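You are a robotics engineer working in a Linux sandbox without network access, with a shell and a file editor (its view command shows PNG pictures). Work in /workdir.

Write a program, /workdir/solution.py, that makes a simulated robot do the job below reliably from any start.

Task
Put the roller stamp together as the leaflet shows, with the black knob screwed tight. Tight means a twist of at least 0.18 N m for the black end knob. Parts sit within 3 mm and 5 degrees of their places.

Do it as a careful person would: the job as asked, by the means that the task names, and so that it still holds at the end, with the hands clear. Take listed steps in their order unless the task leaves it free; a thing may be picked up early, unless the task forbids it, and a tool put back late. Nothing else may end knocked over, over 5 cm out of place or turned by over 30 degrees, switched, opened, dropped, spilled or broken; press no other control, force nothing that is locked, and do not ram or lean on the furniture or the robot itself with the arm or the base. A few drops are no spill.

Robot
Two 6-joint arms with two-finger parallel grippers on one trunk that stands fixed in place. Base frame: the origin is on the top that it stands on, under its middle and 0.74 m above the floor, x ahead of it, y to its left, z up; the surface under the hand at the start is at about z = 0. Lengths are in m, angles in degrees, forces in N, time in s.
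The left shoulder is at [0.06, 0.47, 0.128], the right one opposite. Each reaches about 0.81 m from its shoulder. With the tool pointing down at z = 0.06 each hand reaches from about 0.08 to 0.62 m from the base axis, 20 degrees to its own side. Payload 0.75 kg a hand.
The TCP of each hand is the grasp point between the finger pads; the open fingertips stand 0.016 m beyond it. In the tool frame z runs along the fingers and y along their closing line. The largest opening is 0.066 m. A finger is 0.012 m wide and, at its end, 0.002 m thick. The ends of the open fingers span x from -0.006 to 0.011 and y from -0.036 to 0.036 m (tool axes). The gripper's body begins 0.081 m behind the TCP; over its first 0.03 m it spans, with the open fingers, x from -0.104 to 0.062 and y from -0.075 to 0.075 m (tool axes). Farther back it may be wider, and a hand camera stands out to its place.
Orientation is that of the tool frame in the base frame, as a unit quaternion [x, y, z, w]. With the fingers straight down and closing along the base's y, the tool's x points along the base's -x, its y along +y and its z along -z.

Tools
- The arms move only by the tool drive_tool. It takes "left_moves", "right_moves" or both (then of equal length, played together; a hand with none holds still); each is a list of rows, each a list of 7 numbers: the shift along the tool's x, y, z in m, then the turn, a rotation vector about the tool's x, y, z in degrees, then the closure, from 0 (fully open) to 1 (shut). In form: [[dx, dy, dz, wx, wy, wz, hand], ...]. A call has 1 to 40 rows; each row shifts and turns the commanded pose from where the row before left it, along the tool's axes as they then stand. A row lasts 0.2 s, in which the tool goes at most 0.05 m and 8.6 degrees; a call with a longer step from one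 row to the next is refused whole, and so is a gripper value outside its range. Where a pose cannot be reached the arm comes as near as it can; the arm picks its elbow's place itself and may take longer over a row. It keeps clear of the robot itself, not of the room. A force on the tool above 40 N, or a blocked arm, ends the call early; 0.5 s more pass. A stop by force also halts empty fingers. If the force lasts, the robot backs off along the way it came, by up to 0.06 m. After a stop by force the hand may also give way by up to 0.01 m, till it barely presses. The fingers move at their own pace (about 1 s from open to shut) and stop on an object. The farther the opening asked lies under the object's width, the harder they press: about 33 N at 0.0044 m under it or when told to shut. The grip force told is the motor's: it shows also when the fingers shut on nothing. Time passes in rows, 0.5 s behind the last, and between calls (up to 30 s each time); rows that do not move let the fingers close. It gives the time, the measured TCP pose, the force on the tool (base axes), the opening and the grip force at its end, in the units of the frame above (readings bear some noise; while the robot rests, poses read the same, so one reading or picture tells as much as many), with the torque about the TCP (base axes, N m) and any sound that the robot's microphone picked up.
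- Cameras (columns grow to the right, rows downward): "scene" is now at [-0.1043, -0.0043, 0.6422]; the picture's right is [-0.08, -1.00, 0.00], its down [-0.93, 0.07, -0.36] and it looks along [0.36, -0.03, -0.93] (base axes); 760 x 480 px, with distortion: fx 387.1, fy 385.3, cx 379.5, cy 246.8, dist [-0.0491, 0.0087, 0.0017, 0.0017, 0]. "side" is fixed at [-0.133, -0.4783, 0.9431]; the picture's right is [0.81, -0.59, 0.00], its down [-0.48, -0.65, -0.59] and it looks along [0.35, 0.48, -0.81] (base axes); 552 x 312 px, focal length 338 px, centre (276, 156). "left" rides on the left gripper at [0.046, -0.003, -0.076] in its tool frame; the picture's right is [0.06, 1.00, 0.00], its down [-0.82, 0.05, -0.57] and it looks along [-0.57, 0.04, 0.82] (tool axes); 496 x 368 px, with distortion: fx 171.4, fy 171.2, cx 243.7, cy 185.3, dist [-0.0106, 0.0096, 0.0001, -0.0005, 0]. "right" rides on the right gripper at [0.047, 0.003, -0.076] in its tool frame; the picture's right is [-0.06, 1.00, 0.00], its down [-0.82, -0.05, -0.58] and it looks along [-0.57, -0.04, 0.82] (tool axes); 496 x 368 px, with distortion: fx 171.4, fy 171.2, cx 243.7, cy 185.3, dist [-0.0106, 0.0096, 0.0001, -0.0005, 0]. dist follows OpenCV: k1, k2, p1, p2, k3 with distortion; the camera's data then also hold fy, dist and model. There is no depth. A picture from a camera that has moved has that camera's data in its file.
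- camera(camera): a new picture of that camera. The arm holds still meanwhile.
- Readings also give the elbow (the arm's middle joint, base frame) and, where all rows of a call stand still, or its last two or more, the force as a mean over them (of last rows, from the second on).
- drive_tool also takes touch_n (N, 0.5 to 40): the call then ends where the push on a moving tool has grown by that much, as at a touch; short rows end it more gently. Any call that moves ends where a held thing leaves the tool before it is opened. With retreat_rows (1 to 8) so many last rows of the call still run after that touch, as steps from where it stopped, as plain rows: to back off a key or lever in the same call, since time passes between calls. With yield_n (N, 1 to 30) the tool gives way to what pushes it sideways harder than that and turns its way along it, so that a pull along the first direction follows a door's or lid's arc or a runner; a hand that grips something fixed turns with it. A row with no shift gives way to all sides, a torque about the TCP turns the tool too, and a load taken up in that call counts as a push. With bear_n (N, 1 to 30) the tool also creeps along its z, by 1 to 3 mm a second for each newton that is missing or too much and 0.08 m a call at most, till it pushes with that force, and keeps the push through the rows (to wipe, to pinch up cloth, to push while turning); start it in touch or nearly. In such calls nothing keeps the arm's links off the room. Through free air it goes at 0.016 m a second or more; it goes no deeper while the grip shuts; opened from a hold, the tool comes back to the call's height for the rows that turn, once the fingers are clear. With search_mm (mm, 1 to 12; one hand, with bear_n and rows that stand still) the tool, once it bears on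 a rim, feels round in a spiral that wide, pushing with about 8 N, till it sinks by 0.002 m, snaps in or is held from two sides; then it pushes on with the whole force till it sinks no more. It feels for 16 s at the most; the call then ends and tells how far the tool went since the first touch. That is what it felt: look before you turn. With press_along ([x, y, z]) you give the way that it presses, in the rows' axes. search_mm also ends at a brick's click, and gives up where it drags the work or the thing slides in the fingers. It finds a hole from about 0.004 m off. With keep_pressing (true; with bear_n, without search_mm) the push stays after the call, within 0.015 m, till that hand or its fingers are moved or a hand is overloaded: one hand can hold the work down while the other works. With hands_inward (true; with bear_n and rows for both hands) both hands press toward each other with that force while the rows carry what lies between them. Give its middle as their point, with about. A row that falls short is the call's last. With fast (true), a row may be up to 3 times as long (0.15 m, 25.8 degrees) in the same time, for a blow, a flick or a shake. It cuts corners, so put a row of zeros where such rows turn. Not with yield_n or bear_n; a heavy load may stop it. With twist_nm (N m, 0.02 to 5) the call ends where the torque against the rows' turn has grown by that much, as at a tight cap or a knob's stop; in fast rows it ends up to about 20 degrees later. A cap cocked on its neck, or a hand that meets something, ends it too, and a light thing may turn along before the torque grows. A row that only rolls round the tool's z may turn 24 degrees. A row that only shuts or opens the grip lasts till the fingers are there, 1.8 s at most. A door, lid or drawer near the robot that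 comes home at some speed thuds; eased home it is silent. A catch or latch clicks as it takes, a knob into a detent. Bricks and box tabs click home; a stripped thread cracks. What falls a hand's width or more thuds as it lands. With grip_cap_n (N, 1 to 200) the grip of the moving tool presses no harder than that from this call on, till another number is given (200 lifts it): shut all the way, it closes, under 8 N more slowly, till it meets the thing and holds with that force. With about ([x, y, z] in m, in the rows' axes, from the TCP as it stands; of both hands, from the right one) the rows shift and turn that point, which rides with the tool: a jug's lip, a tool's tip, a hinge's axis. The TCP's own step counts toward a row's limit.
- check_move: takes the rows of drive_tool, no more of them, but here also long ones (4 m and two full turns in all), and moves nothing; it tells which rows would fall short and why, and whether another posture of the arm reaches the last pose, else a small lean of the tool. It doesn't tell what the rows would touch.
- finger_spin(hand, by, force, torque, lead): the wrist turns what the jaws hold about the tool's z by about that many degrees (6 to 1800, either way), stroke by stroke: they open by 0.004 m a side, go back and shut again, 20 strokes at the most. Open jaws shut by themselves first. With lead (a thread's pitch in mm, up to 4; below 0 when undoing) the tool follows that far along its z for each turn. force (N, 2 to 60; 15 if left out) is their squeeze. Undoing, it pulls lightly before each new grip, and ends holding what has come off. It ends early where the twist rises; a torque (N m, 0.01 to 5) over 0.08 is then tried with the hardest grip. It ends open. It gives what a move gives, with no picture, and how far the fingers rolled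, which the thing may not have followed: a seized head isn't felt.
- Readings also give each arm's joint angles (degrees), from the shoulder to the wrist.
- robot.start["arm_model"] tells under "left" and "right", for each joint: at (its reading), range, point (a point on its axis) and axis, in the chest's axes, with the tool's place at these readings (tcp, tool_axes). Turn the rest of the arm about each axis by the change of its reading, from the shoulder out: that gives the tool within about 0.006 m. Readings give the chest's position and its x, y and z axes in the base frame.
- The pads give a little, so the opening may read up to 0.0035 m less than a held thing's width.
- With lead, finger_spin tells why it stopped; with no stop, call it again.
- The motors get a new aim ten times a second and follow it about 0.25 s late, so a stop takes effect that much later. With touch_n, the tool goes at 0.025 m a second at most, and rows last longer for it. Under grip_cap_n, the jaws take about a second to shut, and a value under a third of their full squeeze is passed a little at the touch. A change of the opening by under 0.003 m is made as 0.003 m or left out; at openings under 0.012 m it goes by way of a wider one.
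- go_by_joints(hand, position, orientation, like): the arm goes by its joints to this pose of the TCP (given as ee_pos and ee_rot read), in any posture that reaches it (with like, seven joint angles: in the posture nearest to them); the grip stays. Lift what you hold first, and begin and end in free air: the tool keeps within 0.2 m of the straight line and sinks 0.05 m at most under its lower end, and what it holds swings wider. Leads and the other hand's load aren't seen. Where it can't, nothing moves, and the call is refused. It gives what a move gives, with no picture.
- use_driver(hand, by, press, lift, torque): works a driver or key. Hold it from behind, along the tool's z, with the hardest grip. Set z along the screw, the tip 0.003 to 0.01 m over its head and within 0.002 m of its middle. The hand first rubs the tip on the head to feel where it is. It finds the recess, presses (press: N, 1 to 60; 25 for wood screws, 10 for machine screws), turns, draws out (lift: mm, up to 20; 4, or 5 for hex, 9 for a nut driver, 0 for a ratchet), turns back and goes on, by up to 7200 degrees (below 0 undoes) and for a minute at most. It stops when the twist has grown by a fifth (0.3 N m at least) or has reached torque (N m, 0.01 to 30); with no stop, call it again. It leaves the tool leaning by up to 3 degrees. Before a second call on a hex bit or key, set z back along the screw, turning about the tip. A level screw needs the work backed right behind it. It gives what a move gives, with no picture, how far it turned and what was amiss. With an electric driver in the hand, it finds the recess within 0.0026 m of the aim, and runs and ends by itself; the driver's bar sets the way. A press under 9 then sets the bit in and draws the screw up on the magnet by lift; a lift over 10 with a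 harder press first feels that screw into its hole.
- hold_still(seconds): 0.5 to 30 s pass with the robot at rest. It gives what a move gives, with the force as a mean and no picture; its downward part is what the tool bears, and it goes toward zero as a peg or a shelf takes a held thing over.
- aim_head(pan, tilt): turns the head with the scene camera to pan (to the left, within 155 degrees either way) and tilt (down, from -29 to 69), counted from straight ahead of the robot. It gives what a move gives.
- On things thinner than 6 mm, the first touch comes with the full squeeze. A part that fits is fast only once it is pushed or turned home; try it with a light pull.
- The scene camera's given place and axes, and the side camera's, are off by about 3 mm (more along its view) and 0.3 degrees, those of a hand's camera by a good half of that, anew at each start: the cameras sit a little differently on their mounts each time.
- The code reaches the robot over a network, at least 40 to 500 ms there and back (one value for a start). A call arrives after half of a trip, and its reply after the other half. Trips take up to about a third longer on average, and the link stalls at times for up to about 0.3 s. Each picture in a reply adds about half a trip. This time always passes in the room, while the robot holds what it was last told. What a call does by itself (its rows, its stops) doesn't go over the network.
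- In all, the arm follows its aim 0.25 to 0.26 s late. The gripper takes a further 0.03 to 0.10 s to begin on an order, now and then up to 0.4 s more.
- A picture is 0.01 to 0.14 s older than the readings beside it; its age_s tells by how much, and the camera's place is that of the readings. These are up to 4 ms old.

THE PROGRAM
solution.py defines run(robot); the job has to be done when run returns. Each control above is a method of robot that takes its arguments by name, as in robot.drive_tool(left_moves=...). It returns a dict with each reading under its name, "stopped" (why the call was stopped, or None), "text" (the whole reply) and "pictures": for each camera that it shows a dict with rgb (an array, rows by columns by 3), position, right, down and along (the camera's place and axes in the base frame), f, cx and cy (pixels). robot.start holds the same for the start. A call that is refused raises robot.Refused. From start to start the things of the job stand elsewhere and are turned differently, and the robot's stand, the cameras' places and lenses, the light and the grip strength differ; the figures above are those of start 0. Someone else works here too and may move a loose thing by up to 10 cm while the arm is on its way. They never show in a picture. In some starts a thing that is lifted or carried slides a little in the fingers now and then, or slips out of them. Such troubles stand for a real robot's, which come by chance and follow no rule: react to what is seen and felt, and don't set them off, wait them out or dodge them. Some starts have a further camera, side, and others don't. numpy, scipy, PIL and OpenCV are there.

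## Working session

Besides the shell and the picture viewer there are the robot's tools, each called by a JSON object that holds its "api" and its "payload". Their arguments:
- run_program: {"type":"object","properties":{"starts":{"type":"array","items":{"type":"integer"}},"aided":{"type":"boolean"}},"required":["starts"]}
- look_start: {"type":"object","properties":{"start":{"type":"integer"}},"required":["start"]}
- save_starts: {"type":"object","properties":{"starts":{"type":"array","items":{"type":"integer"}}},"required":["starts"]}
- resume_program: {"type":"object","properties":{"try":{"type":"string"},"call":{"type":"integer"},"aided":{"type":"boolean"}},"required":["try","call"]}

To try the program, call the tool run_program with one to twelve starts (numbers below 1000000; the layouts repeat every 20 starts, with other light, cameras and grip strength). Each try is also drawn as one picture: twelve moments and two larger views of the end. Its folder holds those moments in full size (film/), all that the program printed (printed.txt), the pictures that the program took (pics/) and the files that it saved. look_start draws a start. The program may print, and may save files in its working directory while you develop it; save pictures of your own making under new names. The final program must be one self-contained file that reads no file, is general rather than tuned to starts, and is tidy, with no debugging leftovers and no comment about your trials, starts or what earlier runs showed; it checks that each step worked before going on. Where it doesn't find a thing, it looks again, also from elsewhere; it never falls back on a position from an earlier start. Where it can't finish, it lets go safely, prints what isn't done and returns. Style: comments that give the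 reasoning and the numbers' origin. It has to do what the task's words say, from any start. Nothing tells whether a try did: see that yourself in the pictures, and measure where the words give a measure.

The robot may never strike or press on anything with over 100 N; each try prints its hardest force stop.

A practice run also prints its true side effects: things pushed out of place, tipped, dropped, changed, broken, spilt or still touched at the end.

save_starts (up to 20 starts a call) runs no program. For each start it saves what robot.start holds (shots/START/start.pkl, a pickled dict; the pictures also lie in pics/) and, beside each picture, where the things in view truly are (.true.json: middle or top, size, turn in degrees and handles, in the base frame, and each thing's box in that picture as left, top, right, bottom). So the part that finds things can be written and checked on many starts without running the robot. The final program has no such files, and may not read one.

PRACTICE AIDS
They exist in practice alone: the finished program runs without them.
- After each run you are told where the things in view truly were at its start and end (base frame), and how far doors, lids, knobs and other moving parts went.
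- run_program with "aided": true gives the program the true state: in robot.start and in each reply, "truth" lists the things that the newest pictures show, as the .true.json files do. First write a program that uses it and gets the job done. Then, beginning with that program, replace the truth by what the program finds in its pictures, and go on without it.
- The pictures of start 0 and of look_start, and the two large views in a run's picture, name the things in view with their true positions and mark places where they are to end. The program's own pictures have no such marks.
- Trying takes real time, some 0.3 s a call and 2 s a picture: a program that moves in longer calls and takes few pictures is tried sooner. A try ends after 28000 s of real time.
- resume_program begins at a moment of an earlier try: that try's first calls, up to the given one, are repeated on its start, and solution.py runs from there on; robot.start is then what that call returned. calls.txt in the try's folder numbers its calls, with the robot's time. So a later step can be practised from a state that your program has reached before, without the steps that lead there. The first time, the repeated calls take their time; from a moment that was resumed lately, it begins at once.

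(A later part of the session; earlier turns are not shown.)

```bash
cd /workdir && sed -n 1130,1490p solution.py
```

```text
                self.boards = self.left.boards = self.right.boards = boards
                self.leaflet, self.ribs = leaflet, find_ribs(view, boards)
                if self.update(view):
                    return
        raise Trouble("the boards, the leaflet or the body aren't to be seen")

    def update(self, view):
        """Takes the rough places of the body and the loose parts from an overview. Tells whether it shows the body."""
        ground = self.ground()
        body = find_body(view, self.body, self.fitted, ground)
        if body is None:
            return False
        self.body.pose = body
        self.hide_body(view)
        for i, part in enumerate(self.loose):
            places = find_part(view, part, ground)[sum(other.material is part.material for other in self.loose[:i]):]
            # What was left on the body can't be told from it at this distance.
            if not self.is_over_seat(part, 20 * MM):
                part.pose = places[0] if places else None
        return True

    def calibrate(self, arm):
        """Shows the boards to the hand's camera from the postures that it will work in, and fits the arm to them."""
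        own = self.arms.index(arm)
        centre, inward = self.boards[own][:3, 3], -np.sign(arm.base[1])
        middle = np.array([0.2, 0.0, 0.0])
        # (where, camera's heading mirrored for the left arm, lean): first the own board from high above.
        tour = [(centre + Z * 0.17, 180, 0), (centre + Z * 0.17, 230, 0), (centre + Z * 0.17, 280, 0),
                (centre + Z * 0.11, 100, 0), (centre + Z * 0.11, 160, 20), (centre + Z * 0.11, 230, -20),
                (middle + Z * 0.14, 270, 0), (middle + Z * 0.14, 180, 0), (middle + Z * 0.12, 90, 0)]
        detour = [(place + Z * 0.03, side + 25, lean) for place, side, lean in tour]
        sightings, miss = [], np.inf
        for stop, (place, side, lean) in enumerate(tour + detour):
            if stop >= len(tour) and len(sightings) >= 7:
                break
            try:
                self.travel(arm, pose(pointing_down(inward * side * DEG, lean * DEG), place), 10 * MM)
                view = arm.look()
            except Trouble:
                continue
            rough = len(sightings) < 3
            spread = np.repeat((20 * MM, 4 * DEG) if rough else (5 * MM, DEG), 3)
            reaches = (25, 18, 12, 8, 5, 3, 2, 1.5) if rough else (8, 5, 3, 2, 1.5)
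            for index in [own] if rough else [0, 1]:
                fit = Fit([view], BOARD_SHAPE, arm.boards[index], spread, reaches)
                if fit.score > SURE and fit.count > 25:
                    points, across, _, offsets, strength = match_edges(view, BOARD_SHAPE, fit.pose, 1.5)
                    good = np.flatnonzero((strength > 0.25) & (np.abs(offsets) < 0.7))[::2]
                    normals = unit(across[good]) @ view.pose[:3, :3]
                    sightings.append((view.joints, index, apply(inv(fit.pose), points[good]), normals))
            if sightings:
                miss = arm.calibrate(sightings, self.boards)
        if len(sightings) < 5 or miss > 0.2 * DEG:
            raise Trouble(f"the {arm.side} hand's camera doesn't see the boards well enough")
        self.park(arm)

    def guesses(self, arm, part):
        """Places to try for a part: where it was, what the head's camera shows, the stud, what the hand's camera shows."""
        if part.pose is not None:
            yield part.pose
        ground = self.ground() & around(arm.base, 0.62)
        view = next(self.overviews())
        self.update(view)
        yield from find_part(view, part, ground)
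        if part is self.loose[0] and part.was_held:
            yield self.body.pose @ shift([part.seat[0, 3], 0, AXLE.top + 3 * MM + part.half_height])
        # What slips out over the body can land behind it, hidden from the head.
        board = arm.boards[self.arms.index(arm)][:3, 3]
        behind = apply(self.body.pose, X * -45 * MM) + X * 45 * MM
        for target in (behind, board) if part.was_held else (board, behind):
            views = []
            with contextlib.suppress(Blocked):
                for _ in range(3):
                    views.append(self.hide_body(self.look_at(arm, target, 0.22, views)))
                    yield from find_part(views[-1], part, ground)[:2]

    def sight(self, arm, part, guess):
        """Two close pictures of a part near the guess and its pose in them, or None if it isn't there."""
        views = [self.look_at(arm, guess[:3, 3], 0.135)]
        places = find_part(views[0], part, around(guess[:3, 3], 25 * MM))
        fit = max((measure(views, part, place, self.supports(arm)) for place in [guess] + places[:1]),
                  key=lambda fit: fit.score)
        if fit.score > 0.8 * SURE:
            views.append(self.look_at(arm, fit.pose[:3, 3], 0.125, views))
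            fit = measure(views, part, fit.pose, self.supports(arm))
            # Seen edge-on, a ring's outline fits any straight edge, but it does so from one side only.
            if fit.score > SURE and all(lies_at(view, part, fit.pose) for view in views):
                return views, fit.pose

    def locate(self, arm, part):
        """Measures the part's pose, and its neighbours', and returns the pictures.

        Where the fingers would find no room, the search goes on: it may be a look-alike, or have a twin.
        """
        crowded = []
        for guess in self.guesses(arm, part):
            if any(norm(gap(guess, place)[:2]) < 15 * MM for place in crowded):
                continue
            try:
                sighting = self.sight(arm, part, guess)
            except Trouble:
                continue
            if sighting is None:
                continue
            views, part.pose = sighting
            for other in self.loose:
                if other is not part and other.pose is not None and norm(gap(other.pose, part.pose)[:3]) < 0.1:
                    near = measure(views, other, other.pose, self.supports(arm))
                    if norm(gap(near.pose, part.pose)[:3]) < 5 * MM:
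                        other.pose = crowded[0] if crowded else None        # the twins have changed roles
                    elif near.score > SURE:
                        other.pose = near.pose
            with contextlib.suppress(Blocked):
                if self.is_on(part) or self.plan_grip(arm, part):
                    return views
            crowded.append(part.pose)
        part.pose = crowded[0] if crowded else None
        raise Blocked(f"the {part.name} " + ("can't be got at" if crowded else "isn't to be found"))

    # ------------------------------------------------------------ handling parts

    def plan_grip(self, arm, part, destination=None):
        """The part's pose in the tool frame and the opening for the roomiest grip, as square to the part as can be."""
        options = []
        for side in CIRCLE if part.is_round else (0, np.pi):
            for lean in np.arange(-150, 151, 7.5) * DEG:
                if tilt_of(part.pose @ pose(pointing_down(side, lean))) > STEEPEST:
                    continue
                for rank, reach in enumerate(part.reaches):
                    grip = shift([PAD, 0, TIP - reach]) @ inv(pose(pointing_down(side, lean), part.waist))
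                    options.append((grip, 0.25 * rank + 2 * abs(lean) + 0.5 * (lean != 0)))
        tools = [part.pose @ inv(grip) for grip, _ in options]
        onward = None if destination is None else [destination @ inv(grip) for grip, _ in options] * 2
        obstacles, costs, openings = self.obstacles(arm), [], part.width + np.array([13, 7]) * MM
        for opening in openings:
            # The hand needs room on its way in, too. The arm is soft enough for a fingertip to brush something.
            points = np.vstack([hand_points(opening), hand_points(opening) - Z * RUN_UP])
            costs += list(crowding(clearances(spread_out(tools, points), obstacles), 2.5 * MM, 1.5 * MM)
                          + [cost for _, cost in options])
        best = self.choose(arm, tools * 2, np.array(costs), onward=onward)
        return options[best % len(tools)][0], openings[best // len(tools)]

    def holds(self, arm, part):
        """The opening reads up to 3.5 mm under a held width."""
        return -5 * MM < arm.width - part.width < 2 * MM

    def measure_grip(self, arm, fresh=False):
        """Fits the held part's pose in the tool frame. Returns the picture with the part marked as covering it."""
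        part, view = arm.load, arm.look()
        own = copy.copy(view)
        own.pose = arm.mount
        shape = Shape(part.outline, part.material, in_hand=True)
        if fresh and part is self.knob:
            # Seen from the side and this close, its hub shows which way up it really is.
            flipped = arm.grip @ shift(part.waist) @ pose(turn(Y * np.pi)) @ shift(-part.waist)
            scores = [Fit([own], shape, grip, [1.5 * MM, 0.5 * MM, 1.5 * MM] + [2 * DEG] * 3).score
                      for grip in (arm.grip, flipped)]
            arm.grip = flipped if scores[1] > scores[0] + 0.05 else arm.grip
        # The pads centre and square the part along their closing line; it can slide and pivot between them.
        spread = [3 * MM, 0.5 * MM, 2 * MM, 3 * DEG, 10 * DEG, 2 * DEG]
        fit = max((Fit([own], shape, arm.grip, spread, start=moved(arm.grip, np.r_[0, 0, 0, 0, pivot * DEG, 0]))
                   for pivot in (0, -20, 20)), key=lambda fit: fit.score)
        if not self.holds(arm, part) or fit.score < 0.7 * SURE:
            raise Trouble(f"the {part.name} doesn't sit in the fingers")
        arm.grip = fit.pose
        for solid in part.solids:
            view.paint(view.covered, apply(view.tool @ arm.grip, solid.corners), 3)
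        return view

    def pick(self, arm, part, views, destination=None):
        """Grips and lifts a thing that has just been measured in these views."""
        grip, opening = self.plan_grip(arm, part, destination)
        arm.set_fingers(opening)
        self.travel(arm, part.pose @ inv(grip) @ shift(Z * -RUN_UP))
        spread = [3 * MM] * 3 + ([0.3 * DEG] * 2 + [3 * DEG] if part is self.body else [5 * DEG] * 3)
        # Look again on the way in and just before closing: the part may have been moved meanwhile.
        for back in (12 * MM, 0.0, 0.0):
            views.append(arm.look())
            fit = Fit(views[-3:], part, part.pose, spread, (5, 3, 2, 1.5))
            if not lies_at(views[-1], part, fit.pose):
                raise Trouble(f"the {part.name} is no longer where it was")
            part.pose = fit.pose
            goal = part.pose @ inv(grip) @ shift(Z * -back)
            if not arm.is_at(goal, 0.8 * MM):
                arm.go(goal, 0.8 * MM, stride=8 * MM)
        arm.set_fingers(0)
        if not self.holds(arm, part):
            raise Trouble(f"the fingers missed the {part.name}")
        arm.load, arm.grip, part.was_held = part, grip, True
        rise = 25 * MM
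        if part is not self.body and self.is_over_seat(part, 20 * MM):
            rise = max(rise, STUD.top + 15 * MM - part.pose[2, 3])
        arm.go(shift(Z * rise) @ arm.pose, 5 * MM, stride=8 * MM)
        self.measure_grip(arm, fresh=True)

    def let_go(self, arm, rise=25 * MM):
        """Opens a little and draws the fingers back."""
        if arm.load is not None:
            arm.load.pose = arm.pose @ arm.grip
        if arm.closure == 1:
            arm.set_fingers(min(max(arm.width + 10 * MM, 35 * MM), OPEN))
        arm.load = None
        arm.move(arm.pose @ shift(Z * -rise), 10 * MM, free=False)

    def set_down(self, arm, where):
        """Lowers the load to that pose, and 2 mm more so that it's sure to rest there, and lets go."""
        self.travel(arm, shift(Z * 25 * MM) @ where @ inv(arm.grip), 5 * MM)
        with contextlib.suppress(Trouble):      # what sits askew beyond measuring has to be put down all the same
            self.measure_grip(arm)
        tool = pose(arm.pose[:3, :3], where[:3, 3] - arm.pose[:3, :3] @ arm.grip[:3, 3])
        tool[2, 3] += apply(where, arm.load.corners)[:, 2].min() - apply(tool @ arm.grip, arm.load.corners)[:, 2].min()
        arm.go(shift(Z * 5 * MM) @ tool, 2 * MM, 8 * MM)
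        arm.move(shift(Z * -2 * MM) @ tool, 3 * MM, free=False)
        self.let_go(arm)

    def lay_down(self, arm):
        """Lays the load on a free patch of felt: upright if the hand can lean that far, else on its side, else as it is.

        Let go within 28 degrees of upright, even the knob falls back onto its hub; it would take 39 to tip it.
        """
        part, board = arm.load, arm.boards[self.arms.index(arm)]
        slant = np.arctan2(arm.grip[0, 2], -arm.grip[2, 2])
        rests = [(quarters * np.sign(slant) * 90 * DEG + miss, 3 * quarters + 4 * abs(miss))
                 for quarters in range(3) for miss in np.arange(-28, 29, 7) * DEG]
        rests = sorted((rest for rest in rests if abs(slant - rest[0]) <= STEEPEST), key=lambda rest: rest[1])
        options = []
        for rest, cost in rests[:9]:
            for side in CIRCLE[::2]:
                turned = pose(pointing_down(side, slant - rest) @ arm.grip[:3, :3])
                height = BOARD.top - apply(turned, part.corners)[:, 2].min()
                options += [(shift(apply(board, [x, y, 0]) + Z * height) @ turned, cost)
                            for x in np.linspace(-0.05, 0.05, 5) for y in np.linspace(-0.05, 0.05, 5)]
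        places = [place for place, _ in options]
        tools, obstacles = [place @ inv(arm.grip) for place in places], self.obstacles(arm)
        costs = crowding(clearances(spread_out(tools, hand_points(part.width + 8 * MM)), obstacles), 2.5 * MM)
        # The next grip needs room all round, and a part that hangs over the board's edge would tip.
        beside = [each for each in obstacles if each[0] not in (TABLE, BOARD)]
        costs += crowding(clearances(spread_out(places, part.corners[::5]), beside) - 4 * MM, 12 * MM)
        costs += [cost + 10 * norm(place[:2, 3] - board[:2, 3]) * (1 if part.is_round else 2) for place, cost in options]
        self.set_down(arm, places[self.choose(arm, tools, costs)])

    # ------------------------------------------------------------ the workplace

    def body_is_handy(self):
        if self.workplace is None:
            return False
        astray = gap(self.workplace, self.body.pose)
        return norm(astray[:2]) < 20 * MM and abs(astray[5]) < 10 * DEG

    def bring_body(self, away_from=None):
        """Stands the body in the clear between the boards, with its block to the left; or just well away from a part.

        Both hands have to reach the axle from above, which they do only near the middle, and the left one
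        the block from behind. With the body's heading above -90 degrees, its wrist would be straight for that.
        """
        slack = 0.0 if away_from is None else 0.06
        places = [upright((x, y, 0), -100 * DEG) for x in np.arange(0.19 - slack / 3, 0.211 + slack, 0.02)
                  for y in np.arange(-0.06 - slack, 0.021 + slack, 0.01)]
        points = spread_out(places, np.vstack([BLOCK.corners, STACK.corners])[::4])
        arm = self.arm_for(self.body)
        beside = [each for each in self.obstacles(arm, [self.body]) if each[0] is not TABLE]
        costs = crowding(clearances(points, beside), 12 * MM)
        costs += [10 * norm(place[:2, 3] - [0.205, -0.025]) for place in places]
        if away_from is not None:
            costs += 5 * crowding(clearances(points, [(away_from.solids[0], away_from.pose)]), 25 * MM)
        if np.isinf(costs.min()):
            return self.clear_way(self.body)
        place = places[np.argmin(costs)]
        self.pick(arm, self.body, [self.locate_body(arm)], place)
        self.set_down(arm, place)
        self.workplace = place if away_from is None else None
        self.locate_body(arm)

    # ------------------------------------------------------------ putting parts on

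    def measure_body(self, view, spread, swing):
        """Refits the body, expected within that spread and swing of yaw, standing flat. Tells whether it showed."""
        view = copy.deepcopy(view)
        for part in self.fitted:
            for solid in part.solids:
                view.paint(view.covered, apply(self.body.pose @ part.seat, solid.corners), 1)
        flat = upright(self.body.pose[:3, 3] * [1, 1, 0], heading(self.body.pose[:3, 0]))
        # A wide search can catch on a parallel edge, so it starts from several places.
        wide = spread > 3 * MM
        fit = max((Fit([view], self.body, flat, [spread, spread, MM, 0.2 * DEG, 0.2 * DEG, swing],
                       (12, 8, 5, 3, 2, 1.5) if wide else (5, 3, 2, 1.5), flat @ shift(way * spread))
                   for way in ([0 * X, X, -X, Y, -Y] if wide else [0 * X])), key=lambda fit: fit.score)
        if fit.score > SURE:
            self.body.pose = fit.pose
        return fit.score > SURE

    def shows_body(self, view):
        """Measures the body, which may be a centimetre from where it was thought to be."""
        return self.measure_body(view, 8 * MM, 4 * DEG) and self.measure_body(view, 3 * MM, 2 * DEG)

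    def locate_body(self, arm):
        """Measures the body in a picture from across it, where the fingers hide least. Returns that."""
        for attempt in range(3):
            if attempt:
                any(self.update(view) for view in self.overviews())
            sides = heading(self.body.pose[:3, 1]) + np.add.outer([0, 180], [0, 15, -15, 30, -30]).ravel() * DEG
            view = self.look_at(arm, apply(self.body.pose, [-0.055, 0, BLOCK.top]), 0.15, sides=sides)
            if self.shows_body(view):
                return view
        raise Trouble("the body isn't to be found")

    def over_seat(self, arm, side, bottom, aside=(0, 0)):
        """The tool's pose that holds its load level over the seat, with the underside at that height."""
        part, tool = arm.load, pointing_down(side)
        tool = turn_onto(tool @ arm.grip[:3, 2], Z) @ tool
        if not part.is_round:
            tool = turn(Z * -wrapped(2 * heading(tool @ arm.grip[:3, 0])) / 2) @ tool
        middle = np.r_[part.seat[:2, 3] + aside, bottom + part.half_height]
        return self.body.pose @ pose(tool, middle - tool @ arm.grip[:3, 3])

    def underside(self, arm, x=0.0):
        """The height of the load's underside over that point of the body's centre line."""
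        held = inv(self.body.pose) @ arm.pose @ arm.grip
        return ((held[:3, 3] - X * x) @ held[:3, 2] - arm.load.half_height) / held[2, 2]

    def choose_side(self, arm):
        """The camera's heading for putting the load on: the fingers have to come down on either side of the block."""
        part = arm.load
        sides = np.add.outer([0, 180], [0, 12, -12, 24, -24] if part.is_round else [0]).ravel() * DEG
        # Fingertips that stand out under the part land first; it drops the last millimetres then.
        tools = [self.over_seat(arm, side, part.seat[2, 3] - part.half_height + 4 * MM) for side in sides]
        costs = crowding(clearances(spread_out(tools, hand_points(part.width + 8 * MM)), self.obstacles(arm)), 4 * MM)
        return sides[self.choose(arm, tools, costs + 0.5 * np.abs(np.sin(sides)) + 0.2 * np.cos(sides))]

    def take_aim(self, arm, side):
        """Measures the body with the hand already turned as for putting on, so that its errors are much the same.

        The camera sees the whole block when its middle is 33 mm ahead of the fingers and 40 mm beside the load.
        If the arm doesn't reach that far, less will do: a finger then hides the block's one end.
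        """
        for attempt in range(3):
            if attempt:
                any(self.update(view) for view in self.overviews())
            tool = self.over_seat(arm, side, STUD.top + 10 * MM)
            ahead, beside, _ = (tool[:3, :3] * [[1], [1], [0]]).T
            middle = apply(self.body.pose, BLOCK.middle) * [1, 1, 0] + Z * tool[2, 3]
            leads = np.repeat([33, 18, 3, -12, -27], 2) * MM
            tools = [pose(tool[:3, :3], middle - lead * ahead + (-1) ** i * 40 * MM * beside)
                     for i, lead in enumerate(leads)]
            costs = crowding(clearances(spread_out(tools, self.bulk(arm)), self.obstacles(arm)), 20 * MM) - leads / (15 * MM)
            try:
                self.travel(arm, tools[self.choose(arm, tools, costs)], 4 * MM)
            except Blocked:
                return self.locate_body(arm)
            view = self.look(arm)
            if self.shows_body(view):
                return view
        raise Trouble("the body isn't to be found")

    def slip_over(self, arm, side, gate, x=0.0, depth=2.5 * MM):
        """Gets the load's hole over the end of a shaft at that height. Tells whether it went on by that depth.

        Each move lands about as far off as the hole has play, so the hand pecks, in a widening spiral. 7 mm past
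        a blocked end press with some 10 N, which neither drags the body nor turns the part much in the fingers.
        """
        for attempt in range(8):
```

```bash
cd /workdir && sed -n 1490,1850p solution.py
```

```text
        for attempt in range(8):
            aside = 0.45 * MM * np.sqrt(attempt) * np.array([np.cos(2.4 * attempt + 2.3), np.sin(2.4 * attempt + 2.3)])
            arm.go(self.over_seat(arm, side, gate + 3.5 * MM, aside), 1.5 * MM, 5 * MM)
            view = self.look(arm)
            # Only the rings leave enough of the block in sight to check on it from here.
            if arm.load not in (self.plate, self.knob) and not self.measure_body(view, 0.7 * MM, 0.3 * DEG):
                return False
            arm.go(self.over_seat(arm, side, gate + 3 * MM, aside), 0.6 * MM, 5 * MM)
            arm.move(self.over_seat(arm, side, gate - 7 * MM, aside), 2 * MM, free=False)
            if self.underside(arm, x) < gate - depth:
                # It may have given way in the fingers instead.
                self.look(arm)
                if self.underside(arm, x) < gate - depth:
                    return True
            arm.move(self.over_seat(arm, side, gate + 3 * MM), 3 * MM, free=False)
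        return False

    def lift_clear(self, arm):
        arm.move(shift(Z * (STUD.top + 12 * MM - self.underside(arm))) @ arm.pose, 5 * MM, free=False)

    def sight_stud(self, arm, side):
        """Corrects the body's place by a picture from over the stud.

        The side plate hides the block's front, and the block's rear alone leaves the stud unsure by some 3 mm.
        """
        tool, stud = self.over_seat(arm, side, STUD.top + 10 * MM), apply(self.body.pose, STUD.middle + Z * 2.5 * MM)
        way = (stud - (tool @ arm.mount)[:3, 3]) * [1, 1, 0]
        tools = [shift(share * way) @ tool for share in (1, 0.8, 0.6)]
        with contextlib.suppress(Blocked):
            self.travel(arm, tools[self.choose(arm, tools, np.arange(3.0))], 3 * MM)
            found = find_stud(self.look(arm), stud)
            if found is not None:
                self.body.pose = shift(found - stud) @ self.body.pose

    def feel_plate(self, arm, side):
        """Sets the knob on the side plate, beside the stud. Returns how much too high the arm reads it there."""
        face, x = self.knob.seat[2, 3] - self.knob.half_height, -25 * MM
        for height in (STUD.top + 6 * MM, face + 7 * MM):
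            arm.go(self.over_seat(arm, side, height, (x, 0)), 1.5 * MM, 8 * MM)
        arm.move(self.over_seat(arm, side, face - 6 * MM, (x, 0)), 2 * MM, free=False)
        self.measure_grip(arm)
        return self.underside(arm, x) - face

    def start_knob(self, arm, side):
        """Gets the knob onto the stud. Tells whether it went on.

        The thread lets it in by 4 mm only, and the arm's height can be off by half of that, so it's felt first.
        """
        self.screwed = 0.0
        self.sight_stud(arm, side)
        error = np.clip(self.feel_plate(arm, side), -3 * MM, 3 * MM)
        self.lift_clear(arm)
        if self.slip_over(arm, side, STUD.top + error, depth=2 * MM):
            return True
        # The thread holds on to a knob that has gone in unnoticed: the stamp then hangs from it, and lands 6 mm sooner.
        return self.feel_plate(arm, side) > error + 4 * MM

    def lower(self, arm):
        """Takes the load over the shafts' ends, the highest first. Returns the camera's heading."""
        part = arm.load
        for _ in range(3):
            if slant_of(arm.grip) > 25 * DEG:
                break
            side = self.choose_side(arm)
            self.take_aim(arm, side)
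            self.travel(arm, self.over_seat(arm, side, STUD.top + 10 * MM), 3 * MM)
            if part is self.knob:
                went_on = self.start_knob(arm, side)
            else:
                went_on = all(self.slip_over(arm, side, *gate) for gate in part.gates)
            if went_on:
                return side
            self.lift_clear(arm)
        raise Trouble(f"the {part.name} doesn't go on")

    def put_on(self, arm):
        """Takes a ring or the plate down to its seat. The knob stays where its thread takes hold."""
        part = arm.load
        side = self.lower(arm)
        floor = part.seat[2, 3] - part.half_height
        # In stages, so that a jam meets no more than some 20 N.
        while part is not self.knob and self.underside(arm) > floor + 2 * MM:
            before = self.underside(arm)
            arm.move(self.over_seat(arm, side, max(before - 13 * MM, floor - 0.5 * MM)), 4 * MM, free=False)
            if self.underside(arm) > before - MM:
                if before > floor + 6 * MM:
                    raise Trouble(f"the {part.name} jams")
                break
        self.let_go(arm, STUD.top - floor + 10 * MM)

    def measure_seated(self, part, view):
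        """Measures a part on or up to a centimetre over its seat. Tells whether it showed there."""
        seat = self.body.pose @ part.seat
        spread = [2 * MM, 2 * MM, 4 * MM] + [3 * DEG] * 3
        fit = max((Fit([view], part, seat, spread, start=shift(Z * lift) @ seat) for lift in (0, 6 * MM)),
                  key=lambda fit: fit.score)
        if fit.score > 0.8 * SURE:
            part.pose = fit.pose
        return fit.score > 0.8 * SURE

    def shows_on(self, part, view):
        return self.measure_seated(part, view) and self.is_on(part)

    def check_on(self, arm, part):
        """Makes sure that the hand's camera shows the part as fitted, from where it is or else from across the body."""
        self.fitted.append(part)        # so that the body is measured by what the part leaves in sight
        try:
            view = arm.look()
            if not (self.measure_body(view, 2 * MM, DEG) and self.shows_on(part, view)
                    or self.shows_on(part, self.locate_body(arm))):
                raise Trouble(f"the {part.name} isn't in its place")
        finally:
            self.fitted.pop()

    # ------------------------------------------------------------ screwing the knob down

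    def steady_body(self, arm):
        """Grips the block's rear end, leaning back out of the other hand's way. The stamp would turn with the knob."""
        grip = pose(pointing_down(0, 45 * DEG), [-95 * MM, 0, 42 * MM]) @ shift([-PAD, 0, -TIP])
        arm.set_fingers(self.body.width + 20 * MM)
        self.travel(arm, self.body.pose @ grip @ shift(Z * -40 * MM), 3 * MM)
        if not self.shows_body(arm.look()):
            raise Trouble("the body is no longer where it was")
        for back in (15 * MM, 0.0):
            arm.go(self.body.pose @ grip @ shift(Z * -back), MM, 8 * MM)
            self.measure_body(arm.look(), 2 * MM, DEG)
        arm.go(self.body.pose @ grip, MM, 8 * MM)
        arm.set_fingers(0)
        if not self.holds(arm, self.body):
            raise Trouble("the fingers missed the block")

    def choose_stroke(self, arm):
        """The camera's heading at the start of a stroke, such that the hand has room and the wrist range for all of it."""
        tools = [self.over_knob(side) for side in CIRCLE]
        sweep = np.vstack([hand_points(arm.width) @ turn(Z * angle).T for angle in np.linspace(0, STROKE, 7)])
        costs = crowding(clearances(spread_out(tools, sweep), self.obstacles(arm, [self.body])), 20 * MM)
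        for i, joints in enumerate(map(arm.solve, tools)):
            if joints is None or joints[5] + STROKE > arm.limits[1, 5] - 8 * DEG:
                costs[i] = np.inf
        return CIRCLE[self.choose(arm, tools, costs, 0.02)]

    def over_knob(self, side, ahead=0.0):
        """The tool's pose with the knob that far along its x, and the fingertips 2 mm past the knob's rim."""
        return pose(pointing_down(side), self.knob.pose[:3, 3] + Z * (TIP - 4.2 * MM)) @ shift(X * -ahead)

    def measure_knob(self, arm):
        """Refits the knob on the stud. The strokes make the stamp creep, now and then by several millimetres."""
        view = arm.look()
        fits = [Fit([view], self.knob, self.knob.pose, [1.5 * MM, 1.5 * MM, MM] + [DEG] * 3, (5, 3, 2, 1.5))]
        fits += [Fit([view], self.knob, self.knob.pose, [6 * MM, 6 * MM, MM] + [DEG] * 3, (16, 12, 8, 5, 3, 2, 1.5),
                     shift(way * 8 * MM) @ self.knob.pose) for way in (0 * X, X, -X, Y, -Y)]
        fit = max(fits, key=lambda fit: fit.score)
        if fit.score < 0.8 * SURE:
            raise Trouble("the knob isn't on the stud")
        self.knob.pose = upright(fit.pose[:3, 3])

    def grip_knob(self, arm):
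        arm.set_fingers(0)
        if not self.holds(arm, self.knob):
            raise Trouble("the fingers missed the knob")

    def stroke(self, arm, side):
        """Turns the knob by one stroke of the wrist. Tells whether it ran onto its seat.

        A long stroke needs the knob on the wrist's axis, which is near the pads' edge, where a twist can
        squeeze it out. So the end of the thread's 6 mm is done in short strokes, in the middle of the pads.
        """
        angle, ahead = (STROKE, 0.0) if self.screwed < 5.5 * MM else (STROKE / 3, PAD)
        self.measure_knob(arm)
        if not arm.is_at(self.over_knob(side, ahead), 1.3 * MM):
            arm.go(self.over_knob(side, ahead), 1.2 * MM)
        self.grip_knob(arm)
        start, held = arm.joints[5], apply(inv(arm.pose), self.knob.pose[:3, 3]) * [1, 0, 1]
        stopped = arm.roll(angle, twist_nm=0.15)
        if not self.holds(arm, self.knob):
            raise Trouble("the knob has slipped out of the fingers")
        advance = PITCH * (arm.joints[5] - start) / (2 * np.pi)
        self.screwed += advance
        self.knob.pose[:3, 3] = *apply(arm.pose, held)[:2], self.knob.pose[2, 3] - advance
        arm.set_fingers(self.knob.width + 10 * MM)
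        arm.roll(start - arm.joints[5])
        return bool(stopped)

    def draw_tight(self, arm, side):
        """Turns the knob on in small steps, and returns the twist that it took last.

        The wrist's own friction, some 0.1 N m, is read first with open fingers and taken off. Single readings
        scatter by 0.025 N m, so three in a row are averaged. The aim is 1.45 times the twist asked for, and
        comes down to 1.2 times if the pads slip over the knob's ribs before that.
        """
        def twist():
            arm.roll(2 * DEG)
            return -np.dot(arm.reply[arm.side + "_torque"], arm.pose[:3, 2])

        self.measure_knob(arm)
        arm.go(self.over_knob(side, PAD), MM)
        friction = np.mean([twist() for _ in range(7)][1:])
        self.grip_knob(arm)
        twists = [0.0, 0.0]
        for aim in np.interp(np.arange(25), [12, 24], [1.45, 1.2]) * TIGHT:
            twists.append(twist() - friction)
            if min(np.mean(twists[-3:]), twists[-1]) > aim:
                break
        arm.set_fingers(self.knob.width + 10 * MM)
        return min(np.mean(twists[-3:]), twists[-1])

    def tighten(self):
        arm, holder = self.right, self.left
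        self.steady_body(holder)
        self.knob.pose = upright(np.r_[self.body.pose[:2, 3], self.knob.pose[2, 3]])
        arm.set_fingers(self.knob.width + 10 * MM)
        side = self.choose_stroke(arm)
        # The body was last measured by the other arm, which may see it several millimetres elsewhere.
        self.travel(arm, shift(Z * 20 * MM) @ self.over_knob(side), 3 * MM)
        self.measure_knob(arm)
        arm.go(shift(Z * 12 * MM) @ self.over_knob(side), MM, 5 * MM)
        # The thread takes some 21 strokes.
        twist = 0.0
        for _ in range(36):
            if self.stroke(arm, side):
                twist = self.draw_tight(arm, side)
                if twist > 1.2 * TIGHT:
                    break
        self.let_go(arm)
        self.let_go(holder, 40 * MM)
        self.park(holder)
        if twist < 1.2 * TIGHT:
            raise Trouble("the knob doesn't get tight")
        # A thread that binds would feel tight, too, but leave a gap under the knob.
        views = [self.locate_body(arm)]
        for _ in range(2):
            if all(self.measure_seated(part, views[-1]) for part in (self.plate, self.knob)):
                if gap(self.plate.pose, self.knob.pose)[2] < gap(self.plate.seat, self.knob.seat)[2] + 3.5 * MM:
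                    self.twist = twist
                    return
            views.append(self.look_at(arm, self.knob.pose[:3, 3], 0.12, views))
        raise Trouble("the knob isn't seen to bear on the side plate")

    # ------------------------------------------------------------ the order of things

    def arm_for(self, part):
        """The arm on the part's side, with the other one parked. Wheels are laid out on the board without ribs."""
        if part.pose is None:
            arm = self.arms[self.ribs[0] ^ part.name.endswith("wheel")]
        else:
            arm = self.left if apply(part.pose, part.waist)[1] > 0 else self.right
        self.park(self.other(arm))
        return arm

    def clear_way(self, thing):
        """Moves what most likely covers or crowds the thing: its nearest neighbour or, if it's unseen, the largest part."""
        others = [each for each in self.loose if each is not thing and each.pose is not None]
        if thing.pose is None:
            side = self.arm_for(thing).base[1]
            others = sorted((each for each in others if each.pose[1, 3] * side > 0), key=lambda each: -each.corners.max())
        else:
            points = apply(thing.pose, thing.corners)
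            others = sorted(others + [self.body] * (thing is not self.body),
                            key=lambda each: clearances(points, [(solid, each.pose) for solid in each.solids]).min())
        other = next((each for each in others if each not in self.laid_aside), None)
        if other is None:
            self.laid_aside = []
            raise Trouble(f"nothing seems to be in the way of the {thing.name}")
        self.laid_aside.append(other)
        if other is self.body:
            # The body has to come back, so the part is taken out of its corner meanwhile.
            self.bring_body(away_from=thing)
            other = thing
        arm = self.arm_for(other)
        self.pick(arm, other, self.locate(arm, other))
        self.lay_down(arm)

    def step(self):
        """Does the next thing that is due."""
        if not self.body_is_handy():
            return self.bring_body()
        if not self.loose:
            return self.tighten()
        part = self.loose[0]
        arm = self.arm_for(part)
        try:
            views = self.locate(arm, part)
        except Blocked as trouble:
            print(f"Looking for something in the way: {trouble}.")
            return self.clear_way(part)
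        # A part that slipped over the axle may have found its seat by itself.
        if not self.is_on(part):
            self.pick(arm, part, views)
            # What could only be had aslant is laid flat, to be picked up afresh.
            if slant_of(arm.grip) > 17 * DEG:
                return self.lay_down(arm)
            self.put_on(arm)
            self.check_on(arm, part)
        self.fitted.append(self.loose.pop(0))
        self.laid_aside, self.setbacks = [], 0

    def is_threaded(self, arm):
        """Whether the load is on the stud or the axle already, so that it can't be carried off sideways."""
        arm.load.pose = arm.pose @ arm.grip
        return self.is_over_seat(arm.load, 4 * MM) and self.underside(arm) < STUD.top - 2 * MM

    def free_hand(self, arm):
        """Leaves the hand empty and open, without dropping what it still holds."""
        arm.drive([np.zeros(6)] * 2)
        if arm.load is self.body and arm.width > 3 * MM:
            held = arm.pose @ arm.grip
            self.set_down(arm, upright(held[:3, 3] * [1, 1, 0], heading(held[:3, 0])))
        elif arm.load is not None and arm.width > 3 * MM and not self.is_threaded(arm):
            self.lay_down(arm)
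        elif arm.closure == 1 or arm.pose[2, 3] < TRAVEL_HEIGHT - 15 * MM:
            self.let_go(arm)

    def recover(self):
        for arm in (self.right, self.left):     # the left hand may be steadying the body against the right one
            self.free_hand(arm)
        if not any(self.update(view) for view in self.overviews()):
            raise Trouble("the body isn't to be seen upright")
        if not self.loose and not self.shows_on(self.knob, self.locate_body(self.arm_for(self.body))):
            self.loose.append(self.fitted.pop())

    def assemble(self):
        """Works until the knob is tight. After a mishap it frees the hands, looks round and goes on from there."""
        mishaps, upset = 0, False
        for _ in range(50):
            try:
                if upset:
                    self.recover()
                    upset = False
                self.step()
            except (Trouble, self.robot.Refused) as trouble:
                print(f"Mishap: {trouble}.")
                mishaps, self.setbacks, upset = mishaps + 1, self.setbacks + 1, True
            if self.twist or mishaps > 12:
                return

    def finish(self):
        """Leaves both hands empty and away from the work, and says how far the job has got."""
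        for action in (self.free_hand, self.park):
            for arm in (self.right, self.left):
                try:
                    action(arm)
                except (Trouble, self.robot.Refused) as trouble:
                    print(f"While clearing the {arm.side} hand: {trouble}.")
        if self.loose:
            print("Not done: still to go on, in this order: " + ", ".join(part.name for part in self.loose) + ".")
        elif not self.twist:
            print("Not done: the knob is on, but not known to be tight.")
        else:
            print(f"Done: the stamp is together, and the knob took {self.twist:.2f} N m.")


def run(robot):
    job = Job(robot)
    try:
        job.survey()
        for arm in job.arms:
            job.calibrate(arm)
        job.assemble()
    except (Trouble, robot.Refused) as trouble:
        print(f"Can't begin: {trouble}.")
    job.finish()
```

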